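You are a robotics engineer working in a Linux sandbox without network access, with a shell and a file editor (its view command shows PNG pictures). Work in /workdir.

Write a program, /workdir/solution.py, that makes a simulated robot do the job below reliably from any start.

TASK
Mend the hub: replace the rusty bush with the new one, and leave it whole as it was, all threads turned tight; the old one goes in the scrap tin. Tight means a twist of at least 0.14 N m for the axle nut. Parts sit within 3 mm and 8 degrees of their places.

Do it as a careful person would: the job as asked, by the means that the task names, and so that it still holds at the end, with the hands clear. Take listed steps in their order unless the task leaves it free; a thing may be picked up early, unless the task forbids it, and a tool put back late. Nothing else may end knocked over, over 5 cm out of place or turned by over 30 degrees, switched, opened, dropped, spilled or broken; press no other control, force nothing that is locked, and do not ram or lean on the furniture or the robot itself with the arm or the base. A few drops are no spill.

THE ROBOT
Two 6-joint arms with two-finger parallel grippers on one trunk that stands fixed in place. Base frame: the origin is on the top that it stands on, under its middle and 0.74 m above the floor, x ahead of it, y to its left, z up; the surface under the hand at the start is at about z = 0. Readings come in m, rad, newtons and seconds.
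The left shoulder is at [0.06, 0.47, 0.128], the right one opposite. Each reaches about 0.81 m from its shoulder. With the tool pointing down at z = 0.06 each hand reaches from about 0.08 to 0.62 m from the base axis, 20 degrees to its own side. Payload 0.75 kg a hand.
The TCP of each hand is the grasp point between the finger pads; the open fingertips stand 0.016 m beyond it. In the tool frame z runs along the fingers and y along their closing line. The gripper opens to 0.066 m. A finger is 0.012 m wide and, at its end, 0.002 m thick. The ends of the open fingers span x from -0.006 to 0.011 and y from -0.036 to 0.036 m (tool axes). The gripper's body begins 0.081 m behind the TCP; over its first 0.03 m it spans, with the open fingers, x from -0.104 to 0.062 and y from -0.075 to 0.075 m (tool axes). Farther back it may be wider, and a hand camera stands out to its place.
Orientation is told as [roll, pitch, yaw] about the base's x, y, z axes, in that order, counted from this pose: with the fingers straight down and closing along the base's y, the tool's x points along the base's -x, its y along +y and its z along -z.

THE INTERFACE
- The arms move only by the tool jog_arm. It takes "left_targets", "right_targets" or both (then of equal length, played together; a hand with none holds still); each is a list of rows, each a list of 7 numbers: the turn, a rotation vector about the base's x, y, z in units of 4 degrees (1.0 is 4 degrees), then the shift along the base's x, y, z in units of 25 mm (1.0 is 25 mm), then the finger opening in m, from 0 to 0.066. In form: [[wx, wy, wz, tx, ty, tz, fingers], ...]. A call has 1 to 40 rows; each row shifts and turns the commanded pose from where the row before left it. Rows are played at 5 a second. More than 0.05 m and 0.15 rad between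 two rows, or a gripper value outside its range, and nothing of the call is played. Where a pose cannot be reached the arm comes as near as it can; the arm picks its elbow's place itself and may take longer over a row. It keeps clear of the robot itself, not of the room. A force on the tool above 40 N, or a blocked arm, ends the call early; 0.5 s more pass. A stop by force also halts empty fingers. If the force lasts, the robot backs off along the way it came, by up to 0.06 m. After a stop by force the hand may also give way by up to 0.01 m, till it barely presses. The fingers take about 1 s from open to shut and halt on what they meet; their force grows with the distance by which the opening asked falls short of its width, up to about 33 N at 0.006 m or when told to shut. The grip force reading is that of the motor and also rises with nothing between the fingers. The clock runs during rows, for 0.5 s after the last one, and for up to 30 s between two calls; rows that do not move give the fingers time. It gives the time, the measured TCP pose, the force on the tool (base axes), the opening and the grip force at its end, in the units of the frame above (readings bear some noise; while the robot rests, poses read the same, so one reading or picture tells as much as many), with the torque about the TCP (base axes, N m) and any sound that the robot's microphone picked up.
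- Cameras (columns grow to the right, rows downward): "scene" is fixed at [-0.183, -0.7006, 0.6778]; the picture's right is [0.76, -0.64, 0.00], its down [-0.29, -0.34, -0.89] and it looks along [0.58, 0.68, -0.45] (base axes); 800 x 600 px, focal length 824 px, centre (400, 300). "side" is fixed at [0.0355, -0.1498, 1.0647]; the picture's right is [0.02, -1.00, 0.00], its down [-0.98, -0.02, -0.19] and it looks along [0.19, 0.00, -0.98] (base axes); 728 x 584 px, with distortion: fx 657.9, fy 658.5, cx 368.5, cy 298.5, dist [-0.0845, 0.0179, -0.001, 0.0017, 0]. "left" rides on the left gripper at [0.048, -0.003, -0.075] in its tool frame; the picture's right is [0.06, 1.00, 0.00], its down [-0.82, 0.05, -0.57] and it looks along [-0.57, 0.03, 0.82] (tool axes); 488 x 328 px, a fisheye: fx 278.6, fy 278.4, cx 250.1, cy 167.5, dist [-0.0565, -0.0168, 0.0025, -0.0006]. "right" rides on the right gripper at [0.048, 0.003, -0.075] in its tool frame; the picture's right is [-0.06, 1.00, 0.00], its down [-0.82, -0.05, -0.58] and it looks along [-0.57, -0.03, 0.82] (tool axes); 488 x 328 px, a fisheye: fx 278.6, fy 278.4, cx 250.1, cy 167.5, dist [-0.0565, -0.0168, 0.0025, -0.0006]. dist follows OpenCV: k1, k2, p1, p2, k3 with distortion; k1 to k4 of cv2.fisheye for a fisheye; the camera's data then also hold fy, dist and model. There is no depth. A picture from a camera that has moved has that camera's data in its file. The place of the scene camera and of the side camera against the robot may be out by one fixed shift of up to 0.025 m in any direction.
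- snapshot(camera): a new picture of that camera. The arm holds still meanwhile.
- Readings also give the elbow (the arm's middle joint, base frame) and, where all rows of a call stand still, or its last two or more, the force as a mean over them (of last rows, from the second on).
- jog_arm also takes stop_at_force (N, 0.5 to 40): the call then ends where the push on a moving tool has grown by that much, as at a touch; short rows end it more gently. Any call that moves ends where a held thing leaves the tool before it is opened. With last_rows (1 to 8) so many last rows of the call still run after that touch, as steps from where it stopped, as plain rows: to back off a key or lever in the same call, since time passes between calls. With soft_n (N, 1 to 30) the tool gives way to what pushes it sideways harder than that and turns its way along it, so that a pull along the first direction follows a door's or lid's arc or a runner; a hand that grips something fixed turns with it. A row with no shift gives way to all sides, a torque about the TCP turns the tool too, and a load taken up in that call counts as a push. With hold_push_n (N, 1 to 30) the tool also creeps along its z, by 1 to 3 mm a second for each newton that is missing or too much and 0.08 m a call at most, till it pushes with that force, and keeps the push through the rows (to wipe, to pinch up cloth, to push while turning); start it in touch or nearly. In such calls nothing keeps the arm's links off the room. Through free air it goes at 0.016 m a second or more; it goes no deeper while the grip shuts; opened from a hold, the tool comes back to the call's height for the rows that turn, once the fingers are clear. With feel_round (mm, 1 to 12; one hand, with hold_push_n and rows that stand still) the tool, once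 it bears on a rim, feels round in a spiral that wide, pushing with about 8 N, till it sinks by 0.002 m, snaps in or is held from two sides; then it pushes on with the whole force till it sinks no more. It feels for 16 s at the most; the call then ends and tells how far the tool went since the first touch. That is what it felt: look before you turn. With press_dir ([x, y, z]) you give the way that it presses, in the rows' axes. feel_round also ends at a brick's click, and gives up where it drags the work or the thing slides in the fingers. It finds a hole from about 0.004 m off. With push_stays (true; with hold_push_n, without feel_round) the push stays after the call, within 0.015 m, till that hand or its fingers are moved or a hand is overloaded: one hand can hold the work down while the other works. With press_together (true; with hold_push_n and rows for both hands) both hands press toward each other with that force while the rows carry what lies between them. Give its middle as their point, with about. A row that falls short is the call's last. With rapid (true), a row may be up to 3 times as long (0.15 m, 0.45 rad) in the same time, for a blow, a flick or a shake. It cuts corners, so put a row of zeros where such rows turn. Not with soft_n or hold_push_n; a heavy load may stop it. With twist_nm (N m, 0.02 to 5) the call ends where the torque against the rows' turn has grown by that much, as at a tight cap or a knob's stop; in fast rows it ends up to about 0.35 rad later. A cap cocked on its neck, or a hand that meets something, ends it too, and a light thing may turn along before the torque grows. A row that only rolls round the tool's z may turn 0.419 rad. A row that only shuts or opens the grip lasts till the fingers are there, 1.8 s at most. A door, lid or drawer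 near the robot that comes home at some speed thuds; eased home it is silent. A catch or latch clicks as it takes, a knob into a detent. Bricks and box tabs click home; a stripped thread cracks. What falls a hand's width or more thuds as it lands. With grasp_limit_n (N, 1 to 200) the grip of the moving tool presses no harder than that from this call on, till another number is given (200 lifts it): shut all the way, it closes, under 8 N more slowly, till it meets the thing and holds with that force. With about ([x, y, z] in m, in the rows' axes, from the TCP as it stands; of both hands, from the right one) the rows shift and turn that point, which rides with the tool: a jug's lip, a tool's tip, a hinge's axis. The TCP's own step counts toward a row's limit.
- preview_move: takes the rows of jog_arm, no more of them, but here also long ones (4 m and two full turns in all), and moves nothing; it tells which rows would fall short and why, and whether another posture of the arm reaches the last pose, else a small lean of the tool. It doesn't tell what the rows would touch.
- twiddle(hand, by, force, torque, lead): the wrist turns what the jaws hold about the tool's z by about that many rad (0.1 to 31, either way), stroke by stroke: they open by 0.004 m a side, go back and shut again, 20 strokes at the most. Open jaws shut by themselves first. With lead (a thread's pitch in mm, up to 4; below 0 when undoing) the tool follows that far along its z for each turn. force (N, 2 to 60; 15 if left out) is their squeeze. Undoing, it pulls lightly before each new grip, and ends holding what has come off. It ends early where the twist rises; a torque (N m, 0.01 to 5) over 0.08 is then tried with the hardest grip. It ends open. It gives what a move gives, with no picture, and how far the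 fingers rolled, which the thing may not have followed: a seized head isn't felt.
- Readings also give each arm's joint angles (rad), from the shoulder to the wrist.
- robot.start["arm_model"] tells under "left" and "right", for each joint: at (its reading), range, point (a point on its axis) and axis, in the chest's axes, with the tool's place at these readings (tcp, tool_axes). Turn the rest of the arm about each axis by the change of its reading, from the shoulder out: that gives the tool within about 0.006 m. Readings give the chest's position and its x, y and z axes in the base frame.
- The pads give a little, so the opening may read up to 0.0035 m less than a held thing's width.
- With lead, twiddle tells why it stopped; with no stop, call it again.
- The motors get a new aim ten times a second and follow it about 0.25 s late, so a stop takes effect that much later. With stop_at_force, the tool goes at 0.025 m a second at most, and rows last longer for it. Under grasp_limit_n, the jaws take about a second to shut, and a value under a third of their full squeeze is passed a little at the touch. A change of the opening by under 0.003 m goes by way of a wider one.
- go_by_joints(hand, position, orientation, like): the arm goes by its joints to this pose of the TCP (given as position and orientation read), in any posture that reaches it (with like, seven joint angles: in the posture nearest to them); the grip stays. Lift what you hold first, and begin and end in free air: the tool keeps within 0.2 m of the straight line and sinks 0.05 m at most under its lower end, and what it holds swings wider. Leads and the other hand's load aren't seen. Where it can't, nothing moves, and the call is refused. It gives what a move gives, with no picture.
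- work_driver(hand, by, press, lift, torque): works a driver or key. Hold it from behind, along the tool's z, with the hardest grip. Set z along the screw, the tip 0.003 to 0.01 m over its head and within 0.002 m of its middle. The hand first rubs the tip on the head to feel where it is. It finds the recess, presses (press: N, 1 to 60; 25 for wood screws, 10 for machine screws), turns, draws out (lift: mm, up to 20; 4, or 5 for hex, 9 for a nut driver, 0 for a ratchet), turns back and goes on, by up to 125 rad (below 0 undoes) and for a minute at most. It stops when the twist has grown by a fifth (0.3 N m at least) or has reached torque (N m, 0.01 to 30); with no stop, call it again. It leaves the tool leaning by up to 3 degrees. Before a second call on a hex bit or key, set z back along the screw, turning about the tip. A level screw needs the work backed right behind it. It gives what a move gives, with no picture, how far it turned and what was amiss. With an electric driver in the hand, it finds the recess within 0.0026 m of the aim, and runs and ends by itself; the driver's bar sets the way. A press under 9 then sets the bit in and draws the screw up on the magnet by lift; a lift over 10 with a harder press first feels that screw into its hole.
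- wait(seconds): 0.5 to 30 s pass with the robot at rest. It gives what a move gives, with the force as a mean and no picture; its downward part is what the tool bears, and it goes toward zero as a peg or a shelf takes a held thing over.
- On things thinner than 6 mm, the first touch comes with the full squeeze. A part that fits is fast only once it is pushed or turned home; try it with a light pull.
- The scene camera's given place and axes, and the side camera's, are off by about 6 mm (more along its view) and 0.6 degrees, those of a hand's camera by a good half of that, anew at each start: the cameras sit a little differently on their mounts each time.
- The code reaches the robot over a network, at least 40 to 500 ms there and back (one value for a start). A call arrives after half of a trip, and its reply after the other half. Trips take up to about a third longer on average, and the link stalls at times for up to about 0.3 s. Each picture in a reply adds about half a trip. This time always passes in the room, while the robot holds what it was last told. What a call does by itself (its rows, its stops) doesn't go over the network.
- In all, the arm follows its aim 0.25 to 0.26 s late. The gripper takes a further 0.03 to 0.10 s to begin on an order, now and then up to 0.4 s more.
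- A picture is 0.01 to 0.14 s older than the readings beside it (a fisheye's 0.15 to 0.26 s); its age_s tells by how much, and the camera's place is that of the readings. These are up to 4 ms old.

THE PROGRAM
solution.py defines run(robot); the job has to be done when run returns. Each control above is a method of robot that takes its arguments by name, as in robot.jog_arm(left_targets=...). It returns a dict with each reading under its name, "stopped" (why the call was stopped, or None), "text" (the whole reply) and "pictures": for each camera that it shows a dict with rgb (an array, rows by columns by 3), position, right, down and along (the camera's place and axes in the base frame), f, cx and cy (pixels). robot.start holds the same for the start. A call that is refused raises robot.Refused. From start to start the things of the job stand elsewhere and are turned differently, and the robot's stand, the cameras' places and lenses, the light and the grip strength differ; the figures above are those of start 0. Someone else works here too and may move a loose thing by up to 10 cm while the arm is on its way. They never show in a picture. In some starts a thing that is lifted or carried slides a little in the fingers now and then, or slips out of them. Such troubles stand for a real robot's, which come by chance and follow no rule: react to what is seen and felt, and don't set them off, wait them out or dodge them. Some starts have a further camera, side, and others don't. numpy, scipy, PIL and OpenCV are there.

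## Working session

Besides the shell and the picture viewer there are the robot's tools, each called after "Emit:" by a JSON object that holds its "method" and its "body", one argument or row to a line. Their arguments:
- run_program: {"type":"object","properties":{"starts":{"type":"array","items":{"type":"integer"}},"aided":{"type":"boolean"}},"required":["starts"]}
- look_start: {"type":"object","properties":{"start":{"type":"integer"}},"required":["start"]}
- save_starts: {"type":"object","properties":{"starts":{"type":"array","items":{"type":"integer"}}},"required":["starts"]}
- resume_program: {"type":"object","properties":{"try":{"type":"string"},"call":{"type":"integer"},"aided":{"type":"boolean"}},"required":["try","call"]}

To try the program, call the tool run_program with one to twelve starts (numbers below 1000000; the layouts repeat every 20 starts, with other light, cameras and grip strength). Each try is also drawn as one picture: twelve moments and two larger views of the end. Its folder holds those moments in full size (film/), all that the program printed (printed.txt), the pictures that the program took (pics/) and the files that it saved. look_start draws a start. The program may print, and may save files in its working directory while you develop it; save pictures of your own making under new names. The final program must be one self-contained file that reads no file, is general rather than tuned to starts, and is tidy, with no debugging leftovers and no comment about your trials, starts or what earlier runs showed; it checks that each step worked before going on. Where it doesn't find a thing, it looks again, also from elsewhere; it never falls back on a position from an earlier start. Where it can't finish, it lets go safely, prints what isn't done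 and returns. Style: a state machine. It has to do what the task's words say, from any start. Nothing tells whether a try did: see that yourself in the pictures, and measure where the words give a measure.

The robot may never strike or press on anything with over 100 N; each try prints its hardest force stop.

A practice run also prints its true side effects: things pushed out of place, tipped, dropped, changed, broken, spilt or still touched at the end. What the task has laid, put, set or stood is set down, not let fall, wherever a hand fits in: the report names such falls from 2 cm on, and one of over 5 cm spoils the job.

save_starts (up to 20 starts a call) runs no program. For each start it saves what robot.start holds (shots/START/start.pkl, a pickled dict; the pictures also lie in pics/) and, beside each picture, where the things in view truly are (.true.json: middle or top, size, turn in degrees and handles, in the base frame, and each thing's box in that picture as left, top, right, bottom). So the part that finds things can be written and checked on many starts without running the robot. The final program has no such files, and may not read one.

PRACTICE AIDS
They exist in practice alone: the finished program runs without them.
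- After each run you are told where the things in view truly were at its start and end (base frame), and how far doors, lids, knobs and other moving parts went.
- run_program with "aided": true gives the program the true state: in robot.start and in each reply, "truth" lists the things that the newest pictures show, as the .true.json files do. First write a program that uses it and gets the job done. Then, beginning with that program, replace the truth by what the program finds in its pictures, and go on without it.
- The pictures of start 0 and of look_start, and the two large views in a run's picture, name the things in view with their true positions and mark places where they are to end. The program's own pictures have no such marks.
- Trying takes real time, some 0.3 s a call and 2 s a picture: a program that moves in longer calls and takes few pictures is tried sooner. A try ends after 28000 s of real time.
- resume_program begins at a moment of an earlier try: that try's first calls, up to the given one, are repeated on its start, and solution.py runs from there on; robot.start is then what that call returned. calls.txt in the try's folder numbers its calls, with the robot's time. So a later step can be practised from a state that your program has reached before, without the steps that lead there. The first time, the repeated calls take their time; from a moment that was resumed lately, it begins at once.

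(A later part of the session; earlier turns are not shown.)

```bash
cd /workdir; cat src/c_models.py
```

```text
BOARD = 0.012
HUB_TOP = 0.092
BUSH_TOP = 0.102
PLATE = 0.110
BOSS_TOP = 0.125
NUT_SEAT = 0.139
NUT_FREE = 0.1465
AXLE_TOP = 0.154
PIN_CIRCLE = 0.03625
TIN_TOP = 0.04


def circle(radius, z, count, centre=(0, 0), first=0.0, side=1):
    """Points, normals and tangents of a level circle; side -1 makes it a hole."""
    a = first + np.arange(count) * 2 * np.pi / count
    N = np.stack([np.cos(a), np.sin(a), 0 * a], 1)
    return N * radius + [centre[0], centre[1], z], N * side, np.cross(UP, N)


def polygon(corners, shares):
    step = np.roll(corners, -1, 0) - corners
    T = np.tile(unit(step), (len(shares), 1))
    return np.concatenate([corners + step * share for share in shares]), np.cross(T, UP), T


def hexagon(radius, z, centre=(0, 0), shares=(0.2, 0.4, 0.6, 0.8)):
    return polygon(circle(radius, z, 6, centre)[0], shares)


class Shape:
    """The edges of a thing in its own frame, each as (points, kind, name, polarity).

    The kind tells when an edge shows: 'flat' with the top face, 'top' where the wall below it faces away, 'foot' where
    the wall above it faces the camera, 'rim' in either case. Polarity 1 means brighter along the normal.
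    Blocks are upright cylinders (x, y, radius, low, high) that hide edges.
    """

    def __init__(self, edges, blocks=()):
        self.P, self.N, self.T = (np.concatenate([edge[0][k] for edge in edges]) for k in range(3))
        self.kind, self.name, self.sign = (np.concatenate([[edge[k]] * len(edge[0][0]) for edge in edges])
                                           for k in (1, 2, 3))
        self.kinds = [self.kind == kind for kind in ('flat', 'top', 'foot', 'rim')]
        self.blocks = blocks

    def visible(self, eye):
        sight = unit(eye - self.P)
        above, facing = sight[:, 2] > 0.25, (sight * self.N).sum(1) > 0.05
        ok = np.select(self.kinds, [above, above & ~facing, facing, above | facing], False)
        for x, y, radius, low, high in self.blocks:
            for z in np.linspace(low, high, 8):
                Q = self.P + sight * ((z - self.P[:, 2]) / sight[:, 2])[:, None]
                ok &= (z < self.P[:, 2] + 0.002) | (np.hypot(Q[:, 0] - x, Q[:, 1] - y) > radius)
        return ok


def seat_of(k):
    return PIN_CIRCLE * toward((k + 0.5) * np.pi / 2)


def sprocket_shape(stack=AXLE_TOP - PLATE):
    """The sprocket about the middle of its plate's top, under an axle that stands so far over it."""
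    corners = [radius * toward(2.46 * DEG + k * 2 * np.pi / 34 + width / 2 / radius) for k in range(34)
               for radius, width in ((0.06414, -0.0055), (0.069, -0.0039), (0.069, 0.0039), (0.06414, 0.0055))]
    edges = [(polygon(np.array(corners), (0.5,)), 'top', 'teeth', 0),
             (circle(0.0205, 0.015, 36), 'top', 'boss', 0), (circle(0.0205, 0, 36), 'foot', 'boss', 0)]
    for k in range(4):
        edges.append((circle(0.007, 0, 12, 0.04914 * toward(k * np.pi / 2), side=-1), 'top', 'holes', 0))
        edges.append((hexagon(0.00658, 0.0017, seat_of(k), (0.35, 0.65)), 'flat', 'bolts', 0))
    return Shape(edges, [(0, 0, 0.0204, 0.001, 0.015), (0, 0, 0.012, 0.015, stack)])


def bush_face(centre=(0, 0)):
    return [(circle(0.0114, 0, 28, centre), 'flat', 'rings', 1),
            (circle(0.00665, 0, 16, centre, side=-1), 'flat', 'rings', 1),
            (circle(0.00525, 0, 14, centre, side=-1), 'flat', 'bores', -1)]


def hub_shape(rusty=None, empty=None):
    """The bare hub about the middle of its bushes' tops."""
    edges = [(circle(0.0545, -0.0103, 90), 'top', 'rim', -1), (circle(0.0158, 0.001, 30), 'foot', 'collar', -1),
             (circle(0.0043, 0.0515, 14), 'flat', 'axle', 0)]
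    blocks = [(0, 0, 0.006, 0.002, 0.049), (0, 0, 0.0156, -0.009, 0.001)]
    for k in range(4):
        centre = seat_of(k)[:2]
        if k == empty:
            edges.append((circle(0.0134, -0.0103, 36, centre, side=-1), 'foot', 'socket', -1))
            continue
        edges.append((circle(0.013, -0.0103, 28, centre), 'foot', 'feet', 1))
        edges += [(circle(0.013, 0, 28, centre), 'top', 'rust', 1)] if k == rusty else bush_face(centre)
        blocks.append((*centre, 0.0128, -0.009, 0))
    return Shape(edges, blocks)


def barrel_shape(radius, height, face):
    """A part on its side: its ends, and the streaks that light draws along its wall."""
    streaks = [circle(radius, -depth, 24) for depth in np.linspace(0.2, 0.8, 4) * height]
    return Shape([((P, N, np.tile(UP, (len(P), 1))), 'foot', 'wall', 0) for P, N, _ in streaks]
                 + [(circle(radius, -height, 36), 'foot', 'foot', 0)] + face)


class Fit:
    """A thing's pose, with the share of its visible edge points that a picture bears out, and their count."""

    def __init__(self, p, R, share=0.0, count=0):
        self.p, self.R, self.share, self.count = np.array(p, float), R, share, count

    @property
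    def yaw(self):
        return heading(self.R[:, 0])

    @property
    def tilt(self):
        return float(np.arccos(np.clip(self.R[2, 2], -1, 1)))

    def place(self, points):
        return points @ self.R.T + self.p

    def __matmul__(self, other):
        return Fit(self.place(other.p), self.R @ other.R)

    def inverse(self):
        return Fit(-self.p @ self.R, self.R.T)

    def shifted(self, step):
        return Fit(self.p + step, self.R)

    def spun(self, angle):
        return Fit(self.p, about_z(angle) @ self.R)


def outline(view, shape, fit, use):
    return view.normals(fit.place(shape.P[use]), shape.N[use] @ fit.R.T, shape.T[use] @ fit.R.T)


def fit_shape(view, shape, guess, stages, shift=0.01, tilt=0.05, spin=0.1, level=None, anchor=None):
    """Pull a shape onto the picture's edges. Stages are (reach in px, edge names or None for all).

    shift, level (height), tilt and spin say how far the pose is expected to lie from anchor (or guess).
    """
    anchor = anchor or guess
    spread = np.array([shift, shift, level or shift, tilt, tilt, spin, 0.15])
    x = np.r_[guess.p - anchor.p, turn_vector(guess.R @ anchor.R.T), 0] / spread

    def pose(x):
        return Fit(anchor.p + x[:3] * spread[:3], turn(x[3:6] * spread[3:6]) @ anchor.R)

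    for reach, names in stages:
        fit = pose(x)
        use = shape.visible((view.p - fit.p) @ fit.R) & view.sees(view.project(fit.place(shape.P)))
        if names:
            use &= np.isin(shape.name, names)
        if use.sum() < 8:
            return fit
        uv, n = outline(view, shape, fit, use)
        offset, strength, polarity = view.edges(uv, n, reach, shape.sign[use])
        seen, ok = uv + n * offset[:, None], strength > 2.5
        weight = ok * np.sqrt(np.minimum(strength / 10, 1))

        def miss(x):
            return ((view.project(pose(x).place(shape.P[use])) - seen) * n).sum(1) + x[6] * spread[6] * polarity

        scale = max(0.4, reach / 4)
        for _ in range(5):
            r = miss(x)
            J = np.stack([(miss(x + step) - r) / 1e-3 for step in np.eye(7) * 1e-3], 1)
            w = weight ** 2 / (1 + (r / scale) ** 2) / (2 * scale) ** 2
            x = x - np.linalg.solve(J.T @ (J * w[:, None]) + np.eye(7), J.T @ (w * r) + x)
    fit = pose(x)
    fit.share, fit.count = float(np.mean(ok & (np.abs(miss(x)) < 0.7))), int(use.sum())
    return fit


def slide(view, shape, guess, reach, step=1):
    """The guess, shifted at its height by up to reach px to where the edges' directions suit it best, and that score."""
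    use = shape.visible((view.p - guess.p) @ guess.R)
    uv, n = outline(view, shape, guess, use)
    shifts = np.arange(-reach, reach + 1, step)
    rows, columns = view.clear.shape
    u = np.clip(np.round(uv[:, 0]).astype(int)[:, None, None] + shifts[None, None], 0, columns - 1)
    v = np.clip(np.round(uv[:, 1]).astype(int)[:, None, None] + shifts[None, :, None], 0, rows - 1)
    agreement = (((n[:, 0] - 1j * n[:, 1]) ** 2)[:, None, None] * view.grain[v, u]).real
    groups = [shape.name[use] == name for name in np.unique(shape.name[use])]
    scores = np.array([agreement[group].mean(0) for group in groups])
    score = (scores.mean(0) + scores.min(0)) / 2
    row, column = np.unravel_index(score.argmax(), score.shape)
    p = view.on_level(view.project(guess.p) + shifts[[column, row]], guess.p[2])
    return Fit(p, guess.R, score.max())


def best(fits):
    return max(fits, key=lambda fit: fit.share)


def contrast(view, image, inner, outer, places):
    """How much brighter the inner points are than the outer ones, for the pattern set at each place."""
    a, b = view.project(inner + places[:, None]), view.project(outer + places[:, None])
    seen = view.sees(a) & view.sees(b)
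    gain = np.clip(view.colours(a, image) - view.colours(b, image), -30, 40) * seen
    return gain.sum(1) / np.maximum(seen.sum(1), 0.6 * len(inner))


def grid(centre, half, step, heights=(0.0,)):
    axis = np.arange(-half, half + step / 2, step)
    return np.stack(np.meshgrid(axis, axis, heights), -1).reshape(-1, 3) + centre


def find_sprocket(view, guess, shape, radius=0.02, yaw_known=True):
    """The best fit of the sprocket within radius of the guess."""
    image = cv2.GaussianBlur(view.image[..., 0], (0, 0), 1.2)
    inner, outer = circle(0.060, 0, 40)[0], circle(0.073, 0, 40)[0]
    places = grid(guess.p, radius, 0.003, (-0.012, 0, 0.012))
    middle = places[np.argmax(contrast(view, image, inner @ guess.R.T, outer @ guess.R.T, places))]
    for k in range(4):
        hole = 0.04914 * toward(k * np.pi / 2)
        inner = np.vstack([inner, circle(0.010, 0, 8, hole)[0]])
        outer = np.vstack([outer, circle(0.004, 0, 8, hole)[0]])
    places = grid(middle, 0.006, 0.002, np.arange(-2, 3) * 0.006)
    tries = []
    for spin in np.arange(-12, 12.1, 3) * DEG if yaw_known else np.arange(-45, 45, 3) * DEG:
        R = guess.R @ about_z(spin)
        score = contrast(view, image, inner @ R.T, outer @ R.T, places)
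        tries.append(Fit(places[score.argmax()], R, score.max()))
    plain = ('holes', 'bolts', 'boss')
    rough = fit_shape(view, shape, best(tries), ((5, plain), (3, plain), (2, plain)), tilt=0.06)
    return best(fit_shape(view, shape, Fit(rough.p, rough.R @ about_z(spin)), ((3, None), (2, None), (1.5, None)))
                for spin in ((0,) if yaw_known else (0, np.pi / 2)))
```

```bash
cd /workdir; cat src/c_parts.py
```

```text
FINE = ((3, None), (2, None), (1.5, None))


class Part:
    """A loose part, with its frame in the middle of its top face.

    pose is where it was last known to be, and seated tells that this is its place on the hub.
    """

    boss = 0.0
    period = None
    sure = 0.85
    entry = AXLE_TOP
    stretch = 0.955

    def __init__(self, name, face, top, width, height, depth):
        self.name, self.top, self.width, self.height, self.depth = name, top, width, height, depth
        self.rise = self.entry - (top - height)
        self.radius = width / 2
        self.shape, self.barrel = Shape(face), barrel_shape(width / 2, height, face[:1])
        self.pinch = np.array([0.003, 0, TIP - 0.004])
        self.pose, self.seated, self.spot = None, False, None

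    def hull(self):
        return np.vstack([circle(self.radius, z, 16)[0] for z in (0, -self.height)])

    def middle(self, fit):
        return fit.p - fit.R[:, 2] * self.height / 2

    def standing(self, spot, yaw=0.0):
        return Fit(spot + UP * self.height, about_z(yaw))

    def lying(self, spot, yaw):
        """On its side, with the top face toward yaw."""
        R = about_z(yaw) @ turn([0, np.pi / 2, 0]) @ about_z(np.pi / 2)
        return Fit(spot + UP * self.width / 2 + R[:, 2] * self.height / 2, R)

    def hold(self, yaw, lean):
        """Its pose in a tool that takes it from above, turned against it by yaw."""
        R = tool_axes(yaw, lean)
        below = 0.004 * np.cos(lean) + 0.005 * abs(np.sin(lean))
        return Fit(UP * (self.boss - self.depth + below) - R @ self.pinch, R).inverse()

    def spins(self):
        """The turns about its axis that make no difference on the hub."""
        return np.arange(-180, 180, 10) * DEG

    def locate(self, view, guess, radius, heights=(-0.006, 0, 0.006), tilt=0.015):
        """The best fit of its face within radius of the guess."""
        sight = guess.p - view.p
        reach = int(radius / np.linalg.norm(sight) * view.focal[0]) + 1
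        spins = np.arange(-0.5, 0.5, 0.2) * self.period + 0.1 * self.period if self.period else [0.0]
        rough = [best(slide(view, self.shape, Fit(guess.p + sight * height / sight[2], guess.R @ about_z(spin)), reach)
                      for spin in spins) for height in heights]
        return best(fit_shape(view, self.shape, fit, FINE, 0.005, tilt, 0.15 if self.period else tilt) for fit in rough)

    def in_hand(self, view, tool, hold):
        """Its pose in the fingers, where it may have slid or tipped from the hold."""
        fit = self.locate(view, tool @ hold, 0.003, (-0.003, 0, 0.003), 0.03)
        if fit.share > 0.9:
            return fit
        tipped = [Fit(hold.p, turn([0, angle, 0]) @ hold.R) for angle in np.arange(-2, 3) * 10 * DEG]
        other = best(self.locate(view, tool @ guess, 0.008, (-0.006, 0, 0.006), 0.08) for guess in tipped)
        return other if other.share > fit.share + 0.1 else fit

    def scan(self, view, level, centre, radius, count=4):
        """The likeliest standing and lying poses of the part on a level within radius of centre."""
        rows, columns = view.clear.shape
        tiles = np.stack(np.meshgrid(np.arange(20, columns, 40), np.arange(20, rows, 40)), -1).reshape(-1, 2)
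        standing, lying = [], []
        for tile in tiles[view.ray(tiles)[:, 2] < -0.45]:
            spot = view.on_level(tile, level)
            if (apart(spot, centre) < radius + 0.1 * np.linalg.norm(spot - view.p)
                    and view.clear[tile[1] - 20:tile[1] + 20, tile[0] - 20:tile[0] + 20].any()):
                standing.append(slide(view, self.shape, self.standing(spot), 20))
                lying += [slide(view, self.barrel, self.lying(spot, heading(view.p - spot) + yaw), 20, 2)
                          for yaw in np.arange(-90, 90, 15) * DEG]
        standing, lying = (distinct([fit for fit in fits if apart(fit.p, centre) < radius], count)
                           for fits in (standing, lying))
        return [self.locate(view, fit, 0.002) for fit in standing], lying


class Nut(Part):
    period = np.pi / 3
    stretch = 0.978

    def __init__(self):
        face = [(hexagon(0.01047, 0, shares=np.linspace(0.2, 0.8, 6)), 'rim', 'rim', 0),
                (circle(0.006, 0, 24, side=-1), 'flat', 'bores', -1)]
        super().__init__('axle nut', face, NUT_FREE + 0.011, 0.019, 0.011, 0.008)
        self.radius, self.pinch[0] = 0.011, 0.0
        self.walls = Shape([(hexagon(0.01097, z, shares=np.linspace(0.15, 0.85, 8)), 'foot', name, 0)
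                            for z, name in ((0.0012, 'rim'), (-0.0094, 'foot'))]
                           + [(circle(0.0063, 0.0009, 24), 'foot', 'bore', 0)])

    def on_axle(self, view, axle):
        """Its height and turn on the axle, from the edges that face the camera."""
        tries = [slide(view, self.walls, Fit(at_height(axle, z), about_z(yaw)), 0)
                 for z in np.arange(NUT_SEAT - 0.001, NUT_FREE + 0.004, 0.0005) + self.height
                 for yaw in np.arange(0, self.period, 5 * DEG)]
        return fit_shape(view, self.walls, best(tries), FINE[1:], 0.0002, 0.005, 0.1, 0.002)


class Spacer(Part):
    def __init__(self):
        face = [(circle(0.01084, 0, 36), 'rim', 'rim', 0), (circle(0.0067, 0, 24, side=-1), 'flat', 'bores', -1)]
        super().__init__('spacer', face, NUT_SEAT, 0.022, 0.014, 0.010)


class NewBush(Part):
    sure = 0.68
    entry = BUSH_TOP

    def __init__(self):
        face = [(circle(0.013, 0, 36), 'rim', 'rim', -1)] + bush_face()
        super().__init__('new bush', face, BUSH_TOP, 0.026, 0.024, 0.0085)


class RustyBush(Part):
    sure = 0.6
    entry = BUSH_TOP

    def __init__(self):
        face = [(circle(0.0125, 0, 36), 'rim', 'rim', 0), (circle(0.00505, 0, 16, side=-1), 'flat', 'bores', 0)]
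        super().__init__('rusty bush', face, BUSH_TOP, 0.026, 0.024, 0.0085)


class Sprocket(Part):
    """Its frame lies in the middle of its plate's top; it is taken by its boss."""

    boss = BOSS_TOP - PLATE
    sure = 0.6

    def __init__(self):
        super().__init__('sprocket', [(circle(0.069, 0, 36), 'rim', 'rim', 0)], PLATE, 0.042, 0.026, 0.011)
        self.radius, self.shape = 0.069, sprocket_shape()

    def hull(self):
        return np.vstack([circle(radius, z, count)[0] for radius, z, count in (
            (0.069, -0.007, 36), (0.05, -0.007, 24), (0.04, -0.026, 20), (0.02, -0.026, 12))] + [-UP * 0.026])

    def spins(self):
        return [0.0]

    def locate(self, view, guess, radius, heights=None, tilt=None):
        return find_sprocket(view, guess, self.shape, radius)

    def in_hand(self, view, tool, hold):
        return self.locate(view, tool @ hold, 0.006)

    def scan(self, view, level, centre, radius, count=3):
        image = cv2.GaussianBlur(view.image[..., 0], (0, 0), 2)
        places = grid(at_height(centre, level + self.height), radius, 0.008)
        score = contrast(view, image, circle(0.056, 0, 24)[0], circle(0.077, 0, 24)[0], places)
        rough = distinct([Fit(places[k], np.eye(3), score[k]) for k in np.argsort(-score)[:200]], count, 0.05)
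        return [find_sprocket(view, fit, self.shape, 0.012, False) for fit in rough], []


def distinct(fits, count, spacing=0.015):
    """The best fits that lie apart from each other."""
    chosen = []
    for fit in sorted(fits, key=lambda fit: -fit.share):
        if len(chosen) < count and all(apart(fit.p, other.p) > spacing for other in chosen):
            chosen.append(fit)
    return chosen


def find_bare_hub(view, guess, shape, radius, play):
    """The best fit of the bare hub within radius of the guess; play tells how far off its angles may be."""
    sight = guess.p - view.p
    reach = int(radius / np.linalg.norm(sight) * view.focal[0]) + 1
    rough = best(slide(view, shape, Fit(guess.p + sight * height / sight[2], guess.R @ about_z(spin)), reach, 1 + reach // 20)
                 for height in np.arange(-2, 3) * 0.003 for spin in (-play, 0, play))
    return fit_shape(view, shape, rough, ((4, None),) + FINE, tilt=play, spin=play, anchor=Fit(rough.p, guess.R))


def rust(view, top):
    """How much redder than blue the face of a bush at this pose shows, as a share."""
    uv = view.project(top.place(circle(0.0095, 0, 24)[0]))
    colours = view.colours(uv[view.sees(uv)]) + 10
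    return float(np.median(1 - colours[:, 2] / colours[:, 0])) if len(colours) > 5 else 0.0


def is_red(colours):
    red, green, blue = np.moveaxis(colours, -1, 0)
    return (red > 1.35 * green + 12) & (green - blue < 0.22 * (red - green))


def tin_outline(margin):
    corners = np.array([(1, 1, 0), (-1, 1, 0), (-1, -1, 0), (1, -1, 0)]) * (np.array([0.055, 0.0425, 0]) + margin)
    return polygon(corners, np.linspace(0.2, 0.8, 5))[0]


def find_tin(view):
    """The pose of the red tin's rim, if the picture shows most of it."""
    red = (is_red(cv2.GaussianBlur(view.image, (0, 0), 1)) & view.clear).astype(np.uint8)
    image = cv2.GaussianBlur(red.astype(np.float32), (0, 0), 1.5)
    _, _, sizes, middles = cv2.connectedComponentsWithStats(red)
    inner, outer = tin_outline(-0.007), tin_outline(0.007)
    fits = []
    for middle in middles[1:][(sizes[1:, 4] > 800) & (view.ray(middles[1:])[:, 2] < -0.6)]:
        places = grid(view.on_level(middle, TIN_TOP), 0.03, 0.004)
        for yaw in np.arange(0, 180, 7.5) * DEG:
            a, b = (view.project(points @ about_z(yaw).T + places[:, None]) for points in (inner, outer))
            seen = view.sees(a) & view.sees(b)
            gain = (view.colours(a, image) - view.colours(b, image)) * seen
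            score = gain.sum(1) / np.maximum(seen.sum(1), 0.7 * len(inner))
            fits.append(Fit(places[score > score.max() - 0.02].mean(0), about_z(yaw), score.max()))
    return best(fits) if fits and best(fits).share > 0.72 else None


def bare_places(view, centre, radius):
    """Places round centre where the picture shows bare ground within radius, and how doubtful each of them is."""
    step = 0.003
    places = grid(at_height(centre, BOARD / 2), 0.18, step)
    size = int(round(np.sqrt(len(places))))
    uv = view.project(places).reshape(size, size, 2)
    colours = view.colours(uv, cv2.GaussianBlur(view.image, (0, 0), 1))
    shade = cv2.GaussianBlur(np.log(np.maximum(colours, 0) + 20), (0, 0), 0.7)
    busy = np.hypot(cv2.Sobel(shade, -1, 1, 0), cv2.Sobel(shade, -1, 0, 1)).max(2)
    busy[~view.sees(uv) | is_red(colours)] = 9
    busy[[0, -1]] = busy[:, [0, -1]] = 9
    near, wide = (cv2.dilate(busy, cv2.getStructuringElement(cv2.MORPH_ELLIPSE, (2 * int(r / step) + 1,) * 2)).ravel()
                  for r in (radius, radius + 0.02))
    return places[near < 0.8], (np.maximum(near, 0.3) + 0.2 * np.clip(wide, 0.5, 1.5))[near < 0.8]
```

```bash
cd /workdir; cat src/d_arm.py src/e_bench.py
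```

```text
def hand_points(opening):
    """Points on the fingers, the gripper's body and its camera, in tool axes."""
    points = [(x, side * (opening / 2 + y), TIP - h) for h in np.linspace(0, 0.09, 16) for side in (-1, 1)
              for x in np.linspace(-0.002 - 0.29 * h, 0.009 + 0.21 * h, 6) for y in (0.065 * h, 0.002 + 0.39 * h)]
    points += [(x, y, z) for x in np.linspace(-0.11, 0.068, 15) for y in np.linspace(-0.08, 0.08, 13)
               for z in (-0.076, -0.111)]
    points += [(x, y, z) for x, z in ((0.05, -0.068), (0.066, -0.06), (0.08, -0.08)) for y in np.linspace(-0.021, 0.021, 5)]
    return np.array(points)


class Arm:
    """One arm. Poses given to it and told by it are true ones: its readings, corrected by what its camera sees.

    Each joint sags under the arm's weight and sticks within a band round its command. The arm keeps track of the
    commanded pose (aim) and leads each joint by its sag, by its friction and by a bias that it learns as it moves.
    """

    FRICTION = np.array([0.002, 0.0115, 0.006, 0.003, 0.003, 0.003])

    def __init__(self, rig, name):
        self.rig, self.name = rig, name
        self.kin = Kinematics(rig.state, name)
        self.side = np.sign(self.kin.shoulder[1])
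        self.home = Fit([0.28, 0.4 * self.side, 0.25], tool_axes(0))
        self.offsets, self.shift, self.bias = np.zeros(6), np.zeros(3), np.zeros(6)
        self.opening = OPEN
        self.aim = self.read()
        self.part = self.hold = None
        self.update()
        view = View(rig.state['pictures'][name])
        self.mount = fit_mount(view, self.aim.inverse() @ Fit(view.p, view.R), self.gap)

    def value(self, key):
        return self.rig.state[self.name + '_' + key]

    def read(self):
        return Fit(self.value('position'), Rotation.from_euler('xyz', self.value('orientation')).as_matrix() @ FINGERS_DOWN)

    def update(self):
        """Joints and true pose from the newest readings."""
        q, read = np.array(self.value('joint angles'))[self.kin.used], self.read()
        error, J = self.kin.error(q, read.p, read.R)
        weighted = J.T * [30, 30, 30, 1, 1, 1]
        self.q = q + np.linalg.solve(weighted @ J + np.eye(6), weighted @ error)
        self.tool = self.pose(self.q)
        self.gap = self.value('finger_gap')

    def pose(self, q):
        p, R, _ = self.kin.forward(q + self.offsets)
        return Fit(p + self.shift, R)

    def joints(self, pose, near=None):
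        """The joint readings for a true pose; None if it is out of reach."""
        q = self.kin.inverse(pose.p - self.shift, pose.R, None if near is None else near + self.offsets)
        if q is not None and np.all((q - self.offsets > self.kin.low) & (q - self.offsets < self.kin.high)):
            return q - self.offsets
        return None

    def stretch(self, pose):
        return self.kin.stretch(pose.p - self.shift, pose.R)

    def within_reach(self, pose, stretch=0.975):
        """The pose, leaning outward about its fingertips as far as it takes to reach it."""
        axis = np.cross(toward(self.kin.bearing(pose.p)), UP)
        tip = pose.place(UP * TIP)
        for lean in np.arange(0, 45, 0.5) * DEG:
            R = turn(axis * lean) @ pose.R
            leaning = Fit(tip - R[:, 2] * TIP, R)
            if self.stretch(leaning) <= stretch:
                break
        return leaning

    def points(self):
        """Points on the hand and on what it holds, in tool axes."""
        if self.part:
            return np.vstack([hand_points(self.part.width), self.hold.place(self.part.hull())])
        return hand_points(self.opening)

    def look(self):
        """A new picture, with the camera where it truly is as far as known, and the fingers masked."""
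        view = View(self.rig.call('snapshot', camera=self.name)['pictures'][self.name])
        self.register(view)
        view.clear &= ~finger_mask(view, self.tool, self.gap)
        return view

    def register(self, view):
        camera = self.tool @ self.mount
        view.p, view.R = camera.p, camera.R

    def correct(self, seen, true):
        """Take over the correction under which a thing seen at one pose lies at its true pose."""
        tool = true @ seen.inverse() @ self.tool
        for _ in range(3):
            error, J = self.kin.error(self.q + self.offsets, tool.p, tool.R)
            spread = J[3:].T * np.array([1, 1, 0.3, 1, 1, 1])[:, None]
            self.offsets = self.offsets + spread @ np.linalg.solve(J[3:] @ spread, error[3:])
        self.shift = tool.p - self.kin.forward(self.q + self.offsets)[0]
        self.update()

    def play(self, poses, **options):
        """Command these poses (as read, not corrected) one row after the other; tells whether all were played."""
        for first in range(0, len(poses), 40):
            chain = [self.aim] + poses[first:first + 40]
            rows = [np.r_[turn_vector(b.R @ a.R.T) / (4 * DEG), (b.p - a.p) / 0.025, self.opening].tolist()
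                    for a, b in zip(chain, chain[1:])]
            reply = self.rig.call('jog_arm', **{self.name + '_targets': rows}, **options)
            short = bool(reply['stopped']) or 'out of reach' in reply['text']
            self.aim = self.read() if short else chain[-1]
            if self.part and self.gap < self.part.width - 0.005:
                raise Setback(f'the {self.part.name} slipped out')
            if short:
                return False
        return True

    def go_home(self):
        """Go by the joints, which makes the commanded pose known."""
        angles = Rotation.from_matrix(self.home.R @ FINGERS_DOWN).as_euler('xyz')
        self.rig.call('go_by_joints', hand=self.name, position=self.home.p.tolist(), orientation=angles.tolist())
        self.aim = self.home

    def sag(self, q):
        p, R, _ = self.kin.forward(q)
        return np.array([0, 0.0025 - 0.043 * apart(p - 0.12 * R[:, 2], self.kin.shoulder), -0.008, 0, 0, 0]) + self.bias

    def slack(self):
        """How far the shoulder's friction can keep the tool from its height."""
        return self.FRICTION[1] * apart(self.tool.p, self.kin.shoulder)

    def follow(self, path, free=True):
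        """Run through these joint readings, each joint led by its friction, and leave each in the middle of its band."""
        steps = np.diff(np.vstack([self.q, path]), axis=0)
        leads = np.sign(steps) * (np.abs(steps).sum(0) > 0.001) * self.FRICTION
        commands = [(self.q, leads[0]), *zip(path, leads)] + [(path[-1], leads[-1])] * 2 + [(path[-1], 0)]
        if not self.play([Fit(*self.kin.forward(q + self.sag(q) + lead)[:2]) for q, lead in commands]) and free:
            raise Setback(f'the {self.name} arm was stopped')
        if free:
            self.bias = np.clip(self.bias + 0.3 * (path[-1] - self.q) * (leads[-1] != 0), -0.03, 0.03)

    def line(self, q, pose, speed):
        """Joint readings along the straight line from q to a pose, about speed apart."""
        goal = self.joints(pose)
        if goal is None:
            raise Setback(f'the {self.name} arm cannot reach {np.round(pose.p, 3)}')
        first, swing = self.pose(q).p, np.abs(goal - q)
        count = int(max(np.linalg.norm(pose.p - first) / speed, swing.sum() / 0.2, swing.max() / 0.1)) + 1
        path = []
        for share in np.arange(1, count + 1) / count:
            between = q + (goal - q) * share
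            straight = self.joints(Fit(first + (pose.p - first) * share, self.pose(between).R), between)
            path.append(between if straight is None else straight)
        return path

    def move(self, *poses, speed=0.025, free=True):
        path = [self.q]
        for pose in poses:
            path += self.line(path[-1], pose, speed)
        self.follow(np.array(path[1:]), free)

    def nudge(self, pose):
        """A small correction that leaves the stiff shoulder alone and lets the tool tip a little instead."""
        error, J = self.kin.error(self.q + self.offsets, pose.p - self.shift, pose.R)
        weight = np.array([1, 1, 1, 0.03, 0.03, 0.05])
        J[:, 1] = 0
        self.follow((self.q + np.linalg.lstsq(J * weight[:, None], error * weight, rcond=1e-6)[0])[None])

    def near(self, pose, within):
        return (apart(self.tool.p, pose.p) < within and abs(self.tool.p[2] - pose.p[2]) < 1.5 * within
                and np.linalg.norm(turn_vector(pose.R @ self.tool.R.T)) < 1.5 * DEG)

    def settle(self, pose, within=0.8 * MM, tries=5):
        for _ in range(tries):
            if self.near(pose, within):
                return
            if self.near(pose, 2.5 * MM):
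                self.nudge(pose)
            else:
                self.move(pose, speed=0.015)

    @property
    def rolled(self):
        """The last joint's angle, anticlockwise from above."""
        return -self.kin.roll_sign * self.q[5]

    def roll(self, angle, step=0.4, **options):
        """Turn the last joint alone, anticlockwise from above; tells whether it went all the way."""
        count = int(abs(angle) / step) + 1
        return self.play([Fit(self.aim.p, self.aim.R @ about_z(-angle * k / count)) for k in range(1, count + 1)], **options)

    def fingers(self, opening):
        self.opening = float(np.clip(opening, 0, OPEN))
        self.play([self.aim] * 2)


class Rig:
    """The robot with its newest readings."""

    def __init__(self, robot):
        self.robot = robot
        self.state = dict(robot.start)
        self.left, self.right = Arm(self, 'left'), Arm(self, 'right')

    def call(self, control, **arguments):
        try:
            reply = getattr(self.robot, control)(**arguments)
        except self.robot.Refused as refusal:
            raise Setback(f'{control} was refused: {refusal}') from refusal
        self.state.update(reply)
        self.left.update()
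        self.right.update()
        return reply


class Bench:
    """What is known about the things on the bench, and which poses of a hand they allow."""

    def __init__(self):
        self.parts = Nut(), Spacer(), Sprocket(), RustyBush(), NewBush()
        self.nut, self.spacer, self.sprocket, self.rusty, self.bush = self.parts
        self.hub = self.tin = self.socket = None

    def bush_seat(self, k):
        return Fit(at_height(self.hub.place(seat_of(k)), BUSH_TOP), self.hub.R)

    def seat(self, part):
        if part.entry == BUSH_TOP:
            return self.bush_seat(self.socket)
        return Fit(at_height(self.hub.p, part.top), self.hub.R)

    def obstacles(self, without):
        """Upright slabs with round ends, as (one end, other end, radius, top)."""
        columns = [(np.zeros(3), 0.07, 0.25)]
        if self.hub:
            columns += [(self.hub.p, radius, top) for radius, top in (
                (0.095, 0.022), (0.067, HUB_TOP), (0.016, BUSH_TOP), (0.006, AXLE_TOP))]
            columns += [(self.bush_seat(k).p, 0.013, BUSH_TOP) for k in range(4) if k != self.socket]
        for part in self.parts:
            if part.pose and part not in without:
                hull = part.pose.place(part.hull())
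                columns += [(part.middle(part.pose), part.radius, hull[:, 2].max() + 0.007 * (part.boss > 0)),
                            (part.pose.p, part.width / 2, part.pose.p[2] + part.boss)]
        slabs = [(p, p, radius, top) for p, radius, top in columns]
        if self.tin:
            corners = self.tin.place(np.array([(1, 1, 0), (1, -1, 0), (-1, -1, 0), (-1, 1, 0)]) * [0.053, 0.041, 0])
            slabs += [(a, b, 0.004, 0.046) for a, b in zip(corners, np.roll(corners, 1, 0))]
        return slabs

    def overlap(self, points, margin, without=()):
        """How far the points would have to rise to be over the ground and over all that lies within margin."""
        depth = -points[:, 2].min()
        for a, b, radius, top in self.obstacles(without):
            along, offset = (b - a)[:2], points[:, :2] - a[:2]
            share = np.clip(offset @ along / (along @ along + 1e-12), 0, 1)
            near = np.linalg.norm(offset - share[:, None] * along, axis=1) < radius + margin
            depth = max(depth, (top - points[near, 2]).max(initial=-1))
        return depth

    def allows(self, arm, part, tool, lift, stretch):
        """Whether the arm reaches a pose and the one so far over it, with the hand open round the part and clear."""
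        over = tool.shifted(UP * lift)
        return (max(arm.stretch(tool), arm.stretch(over)) < stretch
                and self.overlap(tool.place(hand_points(part.width + 0.02)), 0.005, [part]) < -0.001
                and arm.joints(tool) is not None and arm.joints(over) is not None)

    def spin(self, arm, part, pose, hold, spins, lift):
        """The pose, turned by one of the spins so that the arm can put the part there; None if none will do."""
        bearing = arm.kin.bearing(pose.p)
        for spin in sorted(spins, key=lambda spin: abs(wrap((pose @ hold.inverse()).yaw + spin - np.pi - bearing))):
            if self.allows(arm, part, (pose.spun(spin) @ hold.inverse()).shifted(UP * 0.005), lift - 0.005, part.stretch):
                return pose.spun(spin)
        return None

    def hold(self, arm, part, for_hub):
        """The most upright way to take the part where it stands, that also serves at its seat if asked."""
        ahead = arm.kin.bearing(part.pose.p) - part.pose.yaw
        ways = [(yaw, lean) for yaw in np.arange(0, 2 * np.pi - 0.01, part.period or 10 * DEG)
                for lean in np.arange(-20, 36, 2) * DEG]
        lift = part.rise + HOVER if part.seated else 0.03
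        for yaw, lean in sorted(ways, key=lambda way: abs(way[1]) + 0.1 * abs(wrap(way[0] - ahead))):
            hold = part.hold(yaw, lean)
            if self.allows(arm, part, part.pose @ hold.inverse(), lift, part.stretch - 0.003) and (
                    not for_hub or self.spin(arm, part, self.seat(part), hold, part.spins(), part.rise + HOVER + 0.004)):
                return hold
        raise Setback(f'the {arm.name} arm has no way to take the {part.name}')

    def viewpoint(self, arm, point, distance):
        """A pose of the tool that shows the point from about that distance."""
        aside = (10 if arm.part else 22) * DEG
        sight = np.array([-np.sin(aside), 0, np.cos(aside)])
        for farther in np.arange(0, 0.15, 0.02):
            for lean in sorted(np.arange(-35, 50, 5) * DEG, key=abs):
                R = tool_axes(arm.kin.bearing(point), lean)
                pose = Fit(point - R @ (arm.mount.p + sight * (distance + farther)), R)
                if (arm.stretch(pose) < 0.95 and apart(pose.p, arm.kin.shoulder) > 0.2 and arm.joints(pose) is not None
                        and self.overlap(pose.place(arm.points()), 0.015, [arm.part]) < -0.012):
                    return pose
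        raise Setback(f'the {arm.name} arm cannot look at {np.round(point, 2)}')

    def route(self, arm, goal):
        """Poses that lead to the goal over everything between, and no higher."""
        points = arm.points()
        way = [arm.tool] + [arm.pose(q) for q in arm.line(arm.q, goal, 0.02)]
        needed = []
        for pose in way:
            for _ in range(2):
                placed = pose.place(points)
                rise = max(0, self.overlap(placed, 0.02, [arm.part]) + 0.015, 0.06 - placed[:, 2].min())
                pose = arm.within_reach(pose.shifted(UP * rise))
            needed.append(pose.p[2])
        needed = np.max([needed[:1] + needed[:-1], needed, needed[1:] + needed[-1:]], axis=0)
        heights = np.minimum(np.maximum.accumulate(needed), np.maximum.accumulate(needed[::-1])[::-1])
        return [arm.within_reach(Fit(at_height(pose.p, z), pose.R)) for pose, z in zip(way, heights)] + [goal]

    def free_spot(self, arm, part, view, centre):
        """The place near centre where the picture shows bare ground and nothing known is in the way."""
        places, doubt = bare_places(view, centre, part.radius * 0.6 + 0.014)
        from_shoulder = np.linalg.norm((places - arm.kin.shoulder)[:, :2], axis=1)
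        usable = (from_shoulder > 0.24) & (from_shoulder < 0.55) & (places[:, 0] > 0.15) & (places[:, 0] < 0.44 - part.radius)
        cost = doubt + 1.5 * np.linalg.norm((places - centre)[:, :2], axis=1)
        for k in np.argsort(cost):
            if usable[k] and self.overlap(places[k:k + 1], part.radius + 0.055, [part]) <= 0:
                return places[k]
        return None
```

```bash
cd /workdir; cat src/f_hands.py
```

```text
class Hands(Bench):
    """Looking, taking and putting."""

    def __init__(self, robot):
        super().__init__()
        self.rig = Rig(robot)
        self.arms = self.left, self.right = self.rig.left, self.rig.right

    def travel(self, arm, goal):
        for other in self.arms:
            if other is not arm and apart(other.tool.p, other.home.p) > 0.06:
                other.move(*self.route(other, other.home))
        if apart(arm.tool.p, goal.p) < 0.012 and np.linalg.norm(turn_vector(goal.R @ arm.tool.R.T)) < 0.2:
            arm.move(goal, speed=0.015)
        else:
            arm.move(*self.route(arm, goal))

    def look(self, arm):
        """A picture; it tells anew how a held part sits in the fingers, and then leaves that part out."""
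        view = arm.look()
        part = arm.part
        if part:
            fit = part.in_hand(view, arm.tool, arm.hold)
            note('in hand', part.name, round(fit.share, 2), change(fit, arm.tool @ arm.hold))
            if fit.share < part.sure:
                raise Setback(f'the {part.name} does not sit well in the fingers')
            arm.hold = arm.tool.inverse() @ fit
            view.cover(fit.place(part.hull()))
        return view

    def look_at(self, arm, point, distance):
        self.travel(arm, self.viewpoint(arm, point, distance))
        return self.look(arm)

    def sight_hub(self, arm, view, close=True):
        """Correct the arm, and the picture's place, by where the picture shows the hub."""
        radius = 0.006 if close else 0.025
        if self.sprocket.seated:
            true = self.hub
            seen = find_sprocket(view, true, self.sprocket.shape, radius)
        else:
            true = Fit(at_height(self.hub.p, BUSH_TOP), self.hub.R)
            empty = None if self.rusty.seated or self.bush.seated else self.socket
            shape = hub_shape(self.socket if self.rusty.seated else None, empty)
            seen = find_bare_hub(view, true, shape, radius, 0.008 if close else 0.04)
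        note('hub', round(seen.share, 2), seen.count, change(seen, true))
        if seen.share < 0.55:
            raise Setback('the hub does not show as it should')
        arm.correct(seen, true)
        arm.register(view)
        return view

    def visit_hub(self, arm):
        return self.sight_hub(arm, self.look_at(arm, at_height(self.hub.p, PLATE), 0.17), close=False)

    def recognise(self, part, view, guess, radius):
        """Whether the picture shows the part standing near the guess; notes its pose if so."""
        fit = part.locate(view, guess, radius)
        note('recognise', part.name, round(fit.share, 2), change(fit, guess))
        rivals = [other for other in (self.nut, self.spacer, self.bush) if other is not part and part is not self.sprocket]
        if fit.share < part.sure or any(other.locate(view, fit, 0.002).share > fit.share for other in rivals):
            return False
        part.pose = Fit(fit.p, about_z(fit.yaw))
        return True

    def confirm(self, arm, part, guess):
        view = self.look_at(arm, guess.p, 0.14 + part.radius)
        return self.recognise(part, view, guess, 0.015)

    def search_points(self, arm, centre):
        points = [np.array([x, y, BOARD / 2]) for x in (0.2, 0.38) for y in np.arange(-0.36, 0.37, 0.12)]
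        points = [p for p in points if 0.15 < apart(p, arm.kin.shoulder) < 0.65]
        return [at_height(centre, BOARD / 2)] + sorted(points, key=lambda p: apart(p, centre))

    def find(self, arm, part):
        """Look for a loose part where it was, then farther and farther round there."""
        if part.pose and self.confirm(arm, part, part.pose):
            return
        centre = part.pose.p if part.pose else self.hub.p + [-0.1, 0.16 * arm.side, 0]
        for point in self.search_points(arm, centre):
            standing, lying = part.scan(self.look_at(arm, point, 0.25), BOARD / 2, point, 0.17)
            note('scan', np.round(point, 2), [(np.round(f.p, 3), round(f.share, 2)) for f in standing + lying])
            for fit in sorted(standing, key=lambda fit: -fit.share):
                if fit.share > part.sure - 0.12 and self.confirm(arm, part, fit):
                    return
        raise Setback(f'the {part.name} is nowhere to be seen')

    def find_tin(self, arm):
        for point in self.search_points(arm, self.tin.p if self.tin else self.hub.p + [-0.03, 0.2 * arm.side, 0]):
            tin = find_tin(self.look_at(arm, point, 0.27))
            if tin and apart(tin.p, point) > 0.015:
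                tin = find_tin(self.look_at(arm, tin.p, 0.27))
            if tin:
                self.tin = tin
                note('tin', tin.p, round(tin.yaw / DEG))
                return
        raise Setback('the scrap tin is nowhere to be seen')

    def choose_spot(self, arm, part):
        """Look for bare ground to park the part on."""
        for x, y in ((-0.06, 0.24), (-0.12, 0.1), (-0.06, 0.36)):
            centre = at_height(self.hub.p + [x, y * arm.side, 0], BOARD / 2)
            part.spot = self.free_spot(arm, part, self.look_at(arm, centre, 0.34), centre)
            note('spot', part.name, part.spot)
            if part.spot is not None:
                return
        raise Setback(f'there is no room to park the {part.name}')

    def close_in(self, arm, part, hold):
        """Bring the open fingers round the part, by sight."""
        arm.fingers(part.width + 0.02)
        over = UP * (part.depth + 0.008)
        self.travel(arm, (part.pose @ hold.inverse()).shifted(over))
        for _ in range(4):
            view = arm.look()
            if part.seated:
                self.sight_hub(arm, view)
            elif not self.recognise(part, view, part.pose, 0.012):
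                raise Setback(f'the {part.name} is no longer where it was')
            grip = part.pose @ hold.inverse()
            if arm.near(grip.shifted(over), 3 * MM):
                break
            arm.move(grip.shifted(over), speed=0.015)
        arm.move(grip, speed=0.006)
        arm.settle(grip, 1 * MM, 3)

    def shut_on(self, arm, part):
        arm.fingers(0)
        if not -0.0035 < arm.gap - part.width < 0.0005:
            raise Setback(f'the fingers did not shut on the {part.name}')

    def lift(self, arm, part):
        """Lift the gripped part clear; tells whether it came."""
        grip = arm.tool
        arm.part, arm.hold = part, grip.inverse() @ part.pose
        arm.hold.p[1] = 0
        for height in (0.008, part.rise + HOVER if part.seated else 0.03):
            arm.move(grip.shifted(UP * height), speed=0.006, free=False)
            if arm.tool.p[2] < grip.p[2] + height - 0.006:
                return False
        part.seated = False
        self.look(arm)
        return True

    def take(self, arm, part, for_hub=False):
        if part.seated:
            self.visit_hub(arm)
        else:
            self.find(arm, part)
            part.spot = part.pose.p - UP * part.height
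        hold = self.hold(arm, part, for_hub)
        self.close_in(arm, part, hold)
        self.shut_on(arm, part)
        if not self.lift(arm, part):
            raise Setback(f'the {part.name} does not come')

    def lower(self, arm, goal, beyond):
        """Go straight down till something bears the hand, or so far beyond the goal; tells the height over the goal."""
        slack = arm.slack()
        for height in np.arange(arm.tool.p[2] - goal.p[2], -beyond - 2 * slack, -0.6 * slack)[1:]:
            arm.move(goal.shifted(UP * height), speed=0.005, free=False)
            if arm.tool.p[2] - goal.p[2] - height > slack:
                break
        arm.move(arm.tool.shifted(UP * 0.001), free=False)
        note('lowered', change(arm.tool, goal))
        return arm.tool.p[2] - goal.p[2]

    def let_go(self, arm):
        part = arm.part
        part.pose = arm.tool @ arm.hold
        arm.part = None
        arm.fingers(part.width + 0.016)
        arm.move(arm.within_reach(arm.tool.shifted(UP * (part.depth + 0.012))), speed=0.01)

    def set_down(self, arm, spot):
        part = arm.part
        pose = self.spin(arm, part, part.standing(spot), arm.hold, np.arange(0, 360, 10) * DEG, 0.03)
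        if not pose:
            raise Setback(f'the {arm.name} arm cannot put the {part.name} down there')
        self.travel(arm, (pose @ arm.hold.inverse()).shifted(UP * 0.022))
        self.look(arm)
        if abs(self.lower(arm, pose @ arm.hold.inverse(), 0.02)) > 0.019:
            raise Setback(f'the {part.name} found no footing')
        self.let_go(arm)

    def park(self, arm):
        part = arm.part
        self.set_down(arm, part.spot)
        if not self.recognise(part, arm.look(), Fit(part.pose.p, about_z(part.pose.yaw)), 0.008):
            self.find(arm, part)

    def insert(self, arm):
        """Put the held part on its seat and let go."""
        part = arm.part
        over = UP * (part.rise + HOVER)
        seat = self.spin(arm, part, self.seat(part), arm.hold, part.spins(), over[2])
        if not seat:
            raise Setback(f'the {part.name} is held the wrong way for its seat')
        self.travel(arm, (seat @ arm.hold.inverse()).shifted(over))
        for miss in [np.zeros(3)] + [0.003 * toward(k * np.pi / 3) for k in (0, 3, 1, 4, 2, 5)]:
            for _ in range(4):
                view = self.look(arm)
                if part is not self.sprocket:
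                    self.sight_hub(arm, view)
                goal = (seat @ arm.hold.inverse()).shifted(miss)
                if arm.near(goal.shifted(over), 1.5 * MM):
                    break
                arm.settle(goal.shifted(over), tries=2)
            arm.settle(goal.shifted(over))
            height = self.lower(arm, goal, 0.004)
            if height < 0.006 and part is not self.sprocket:
                self.sight_hub(arm, self.look(arm))
                height = (arm.tool @ arm.hold).p[2] - seat.p[2]
                note('seen height', round(height * 1000, 1))
            if height < 0.004:
                self.let_go(arm)
                part.pose, part.seated = seat, True
                return
            arm.move(goal.shifted(over), speed=0.008, free=False)
        raise Setback(f'the {part.name} does not go onto its seat')
```

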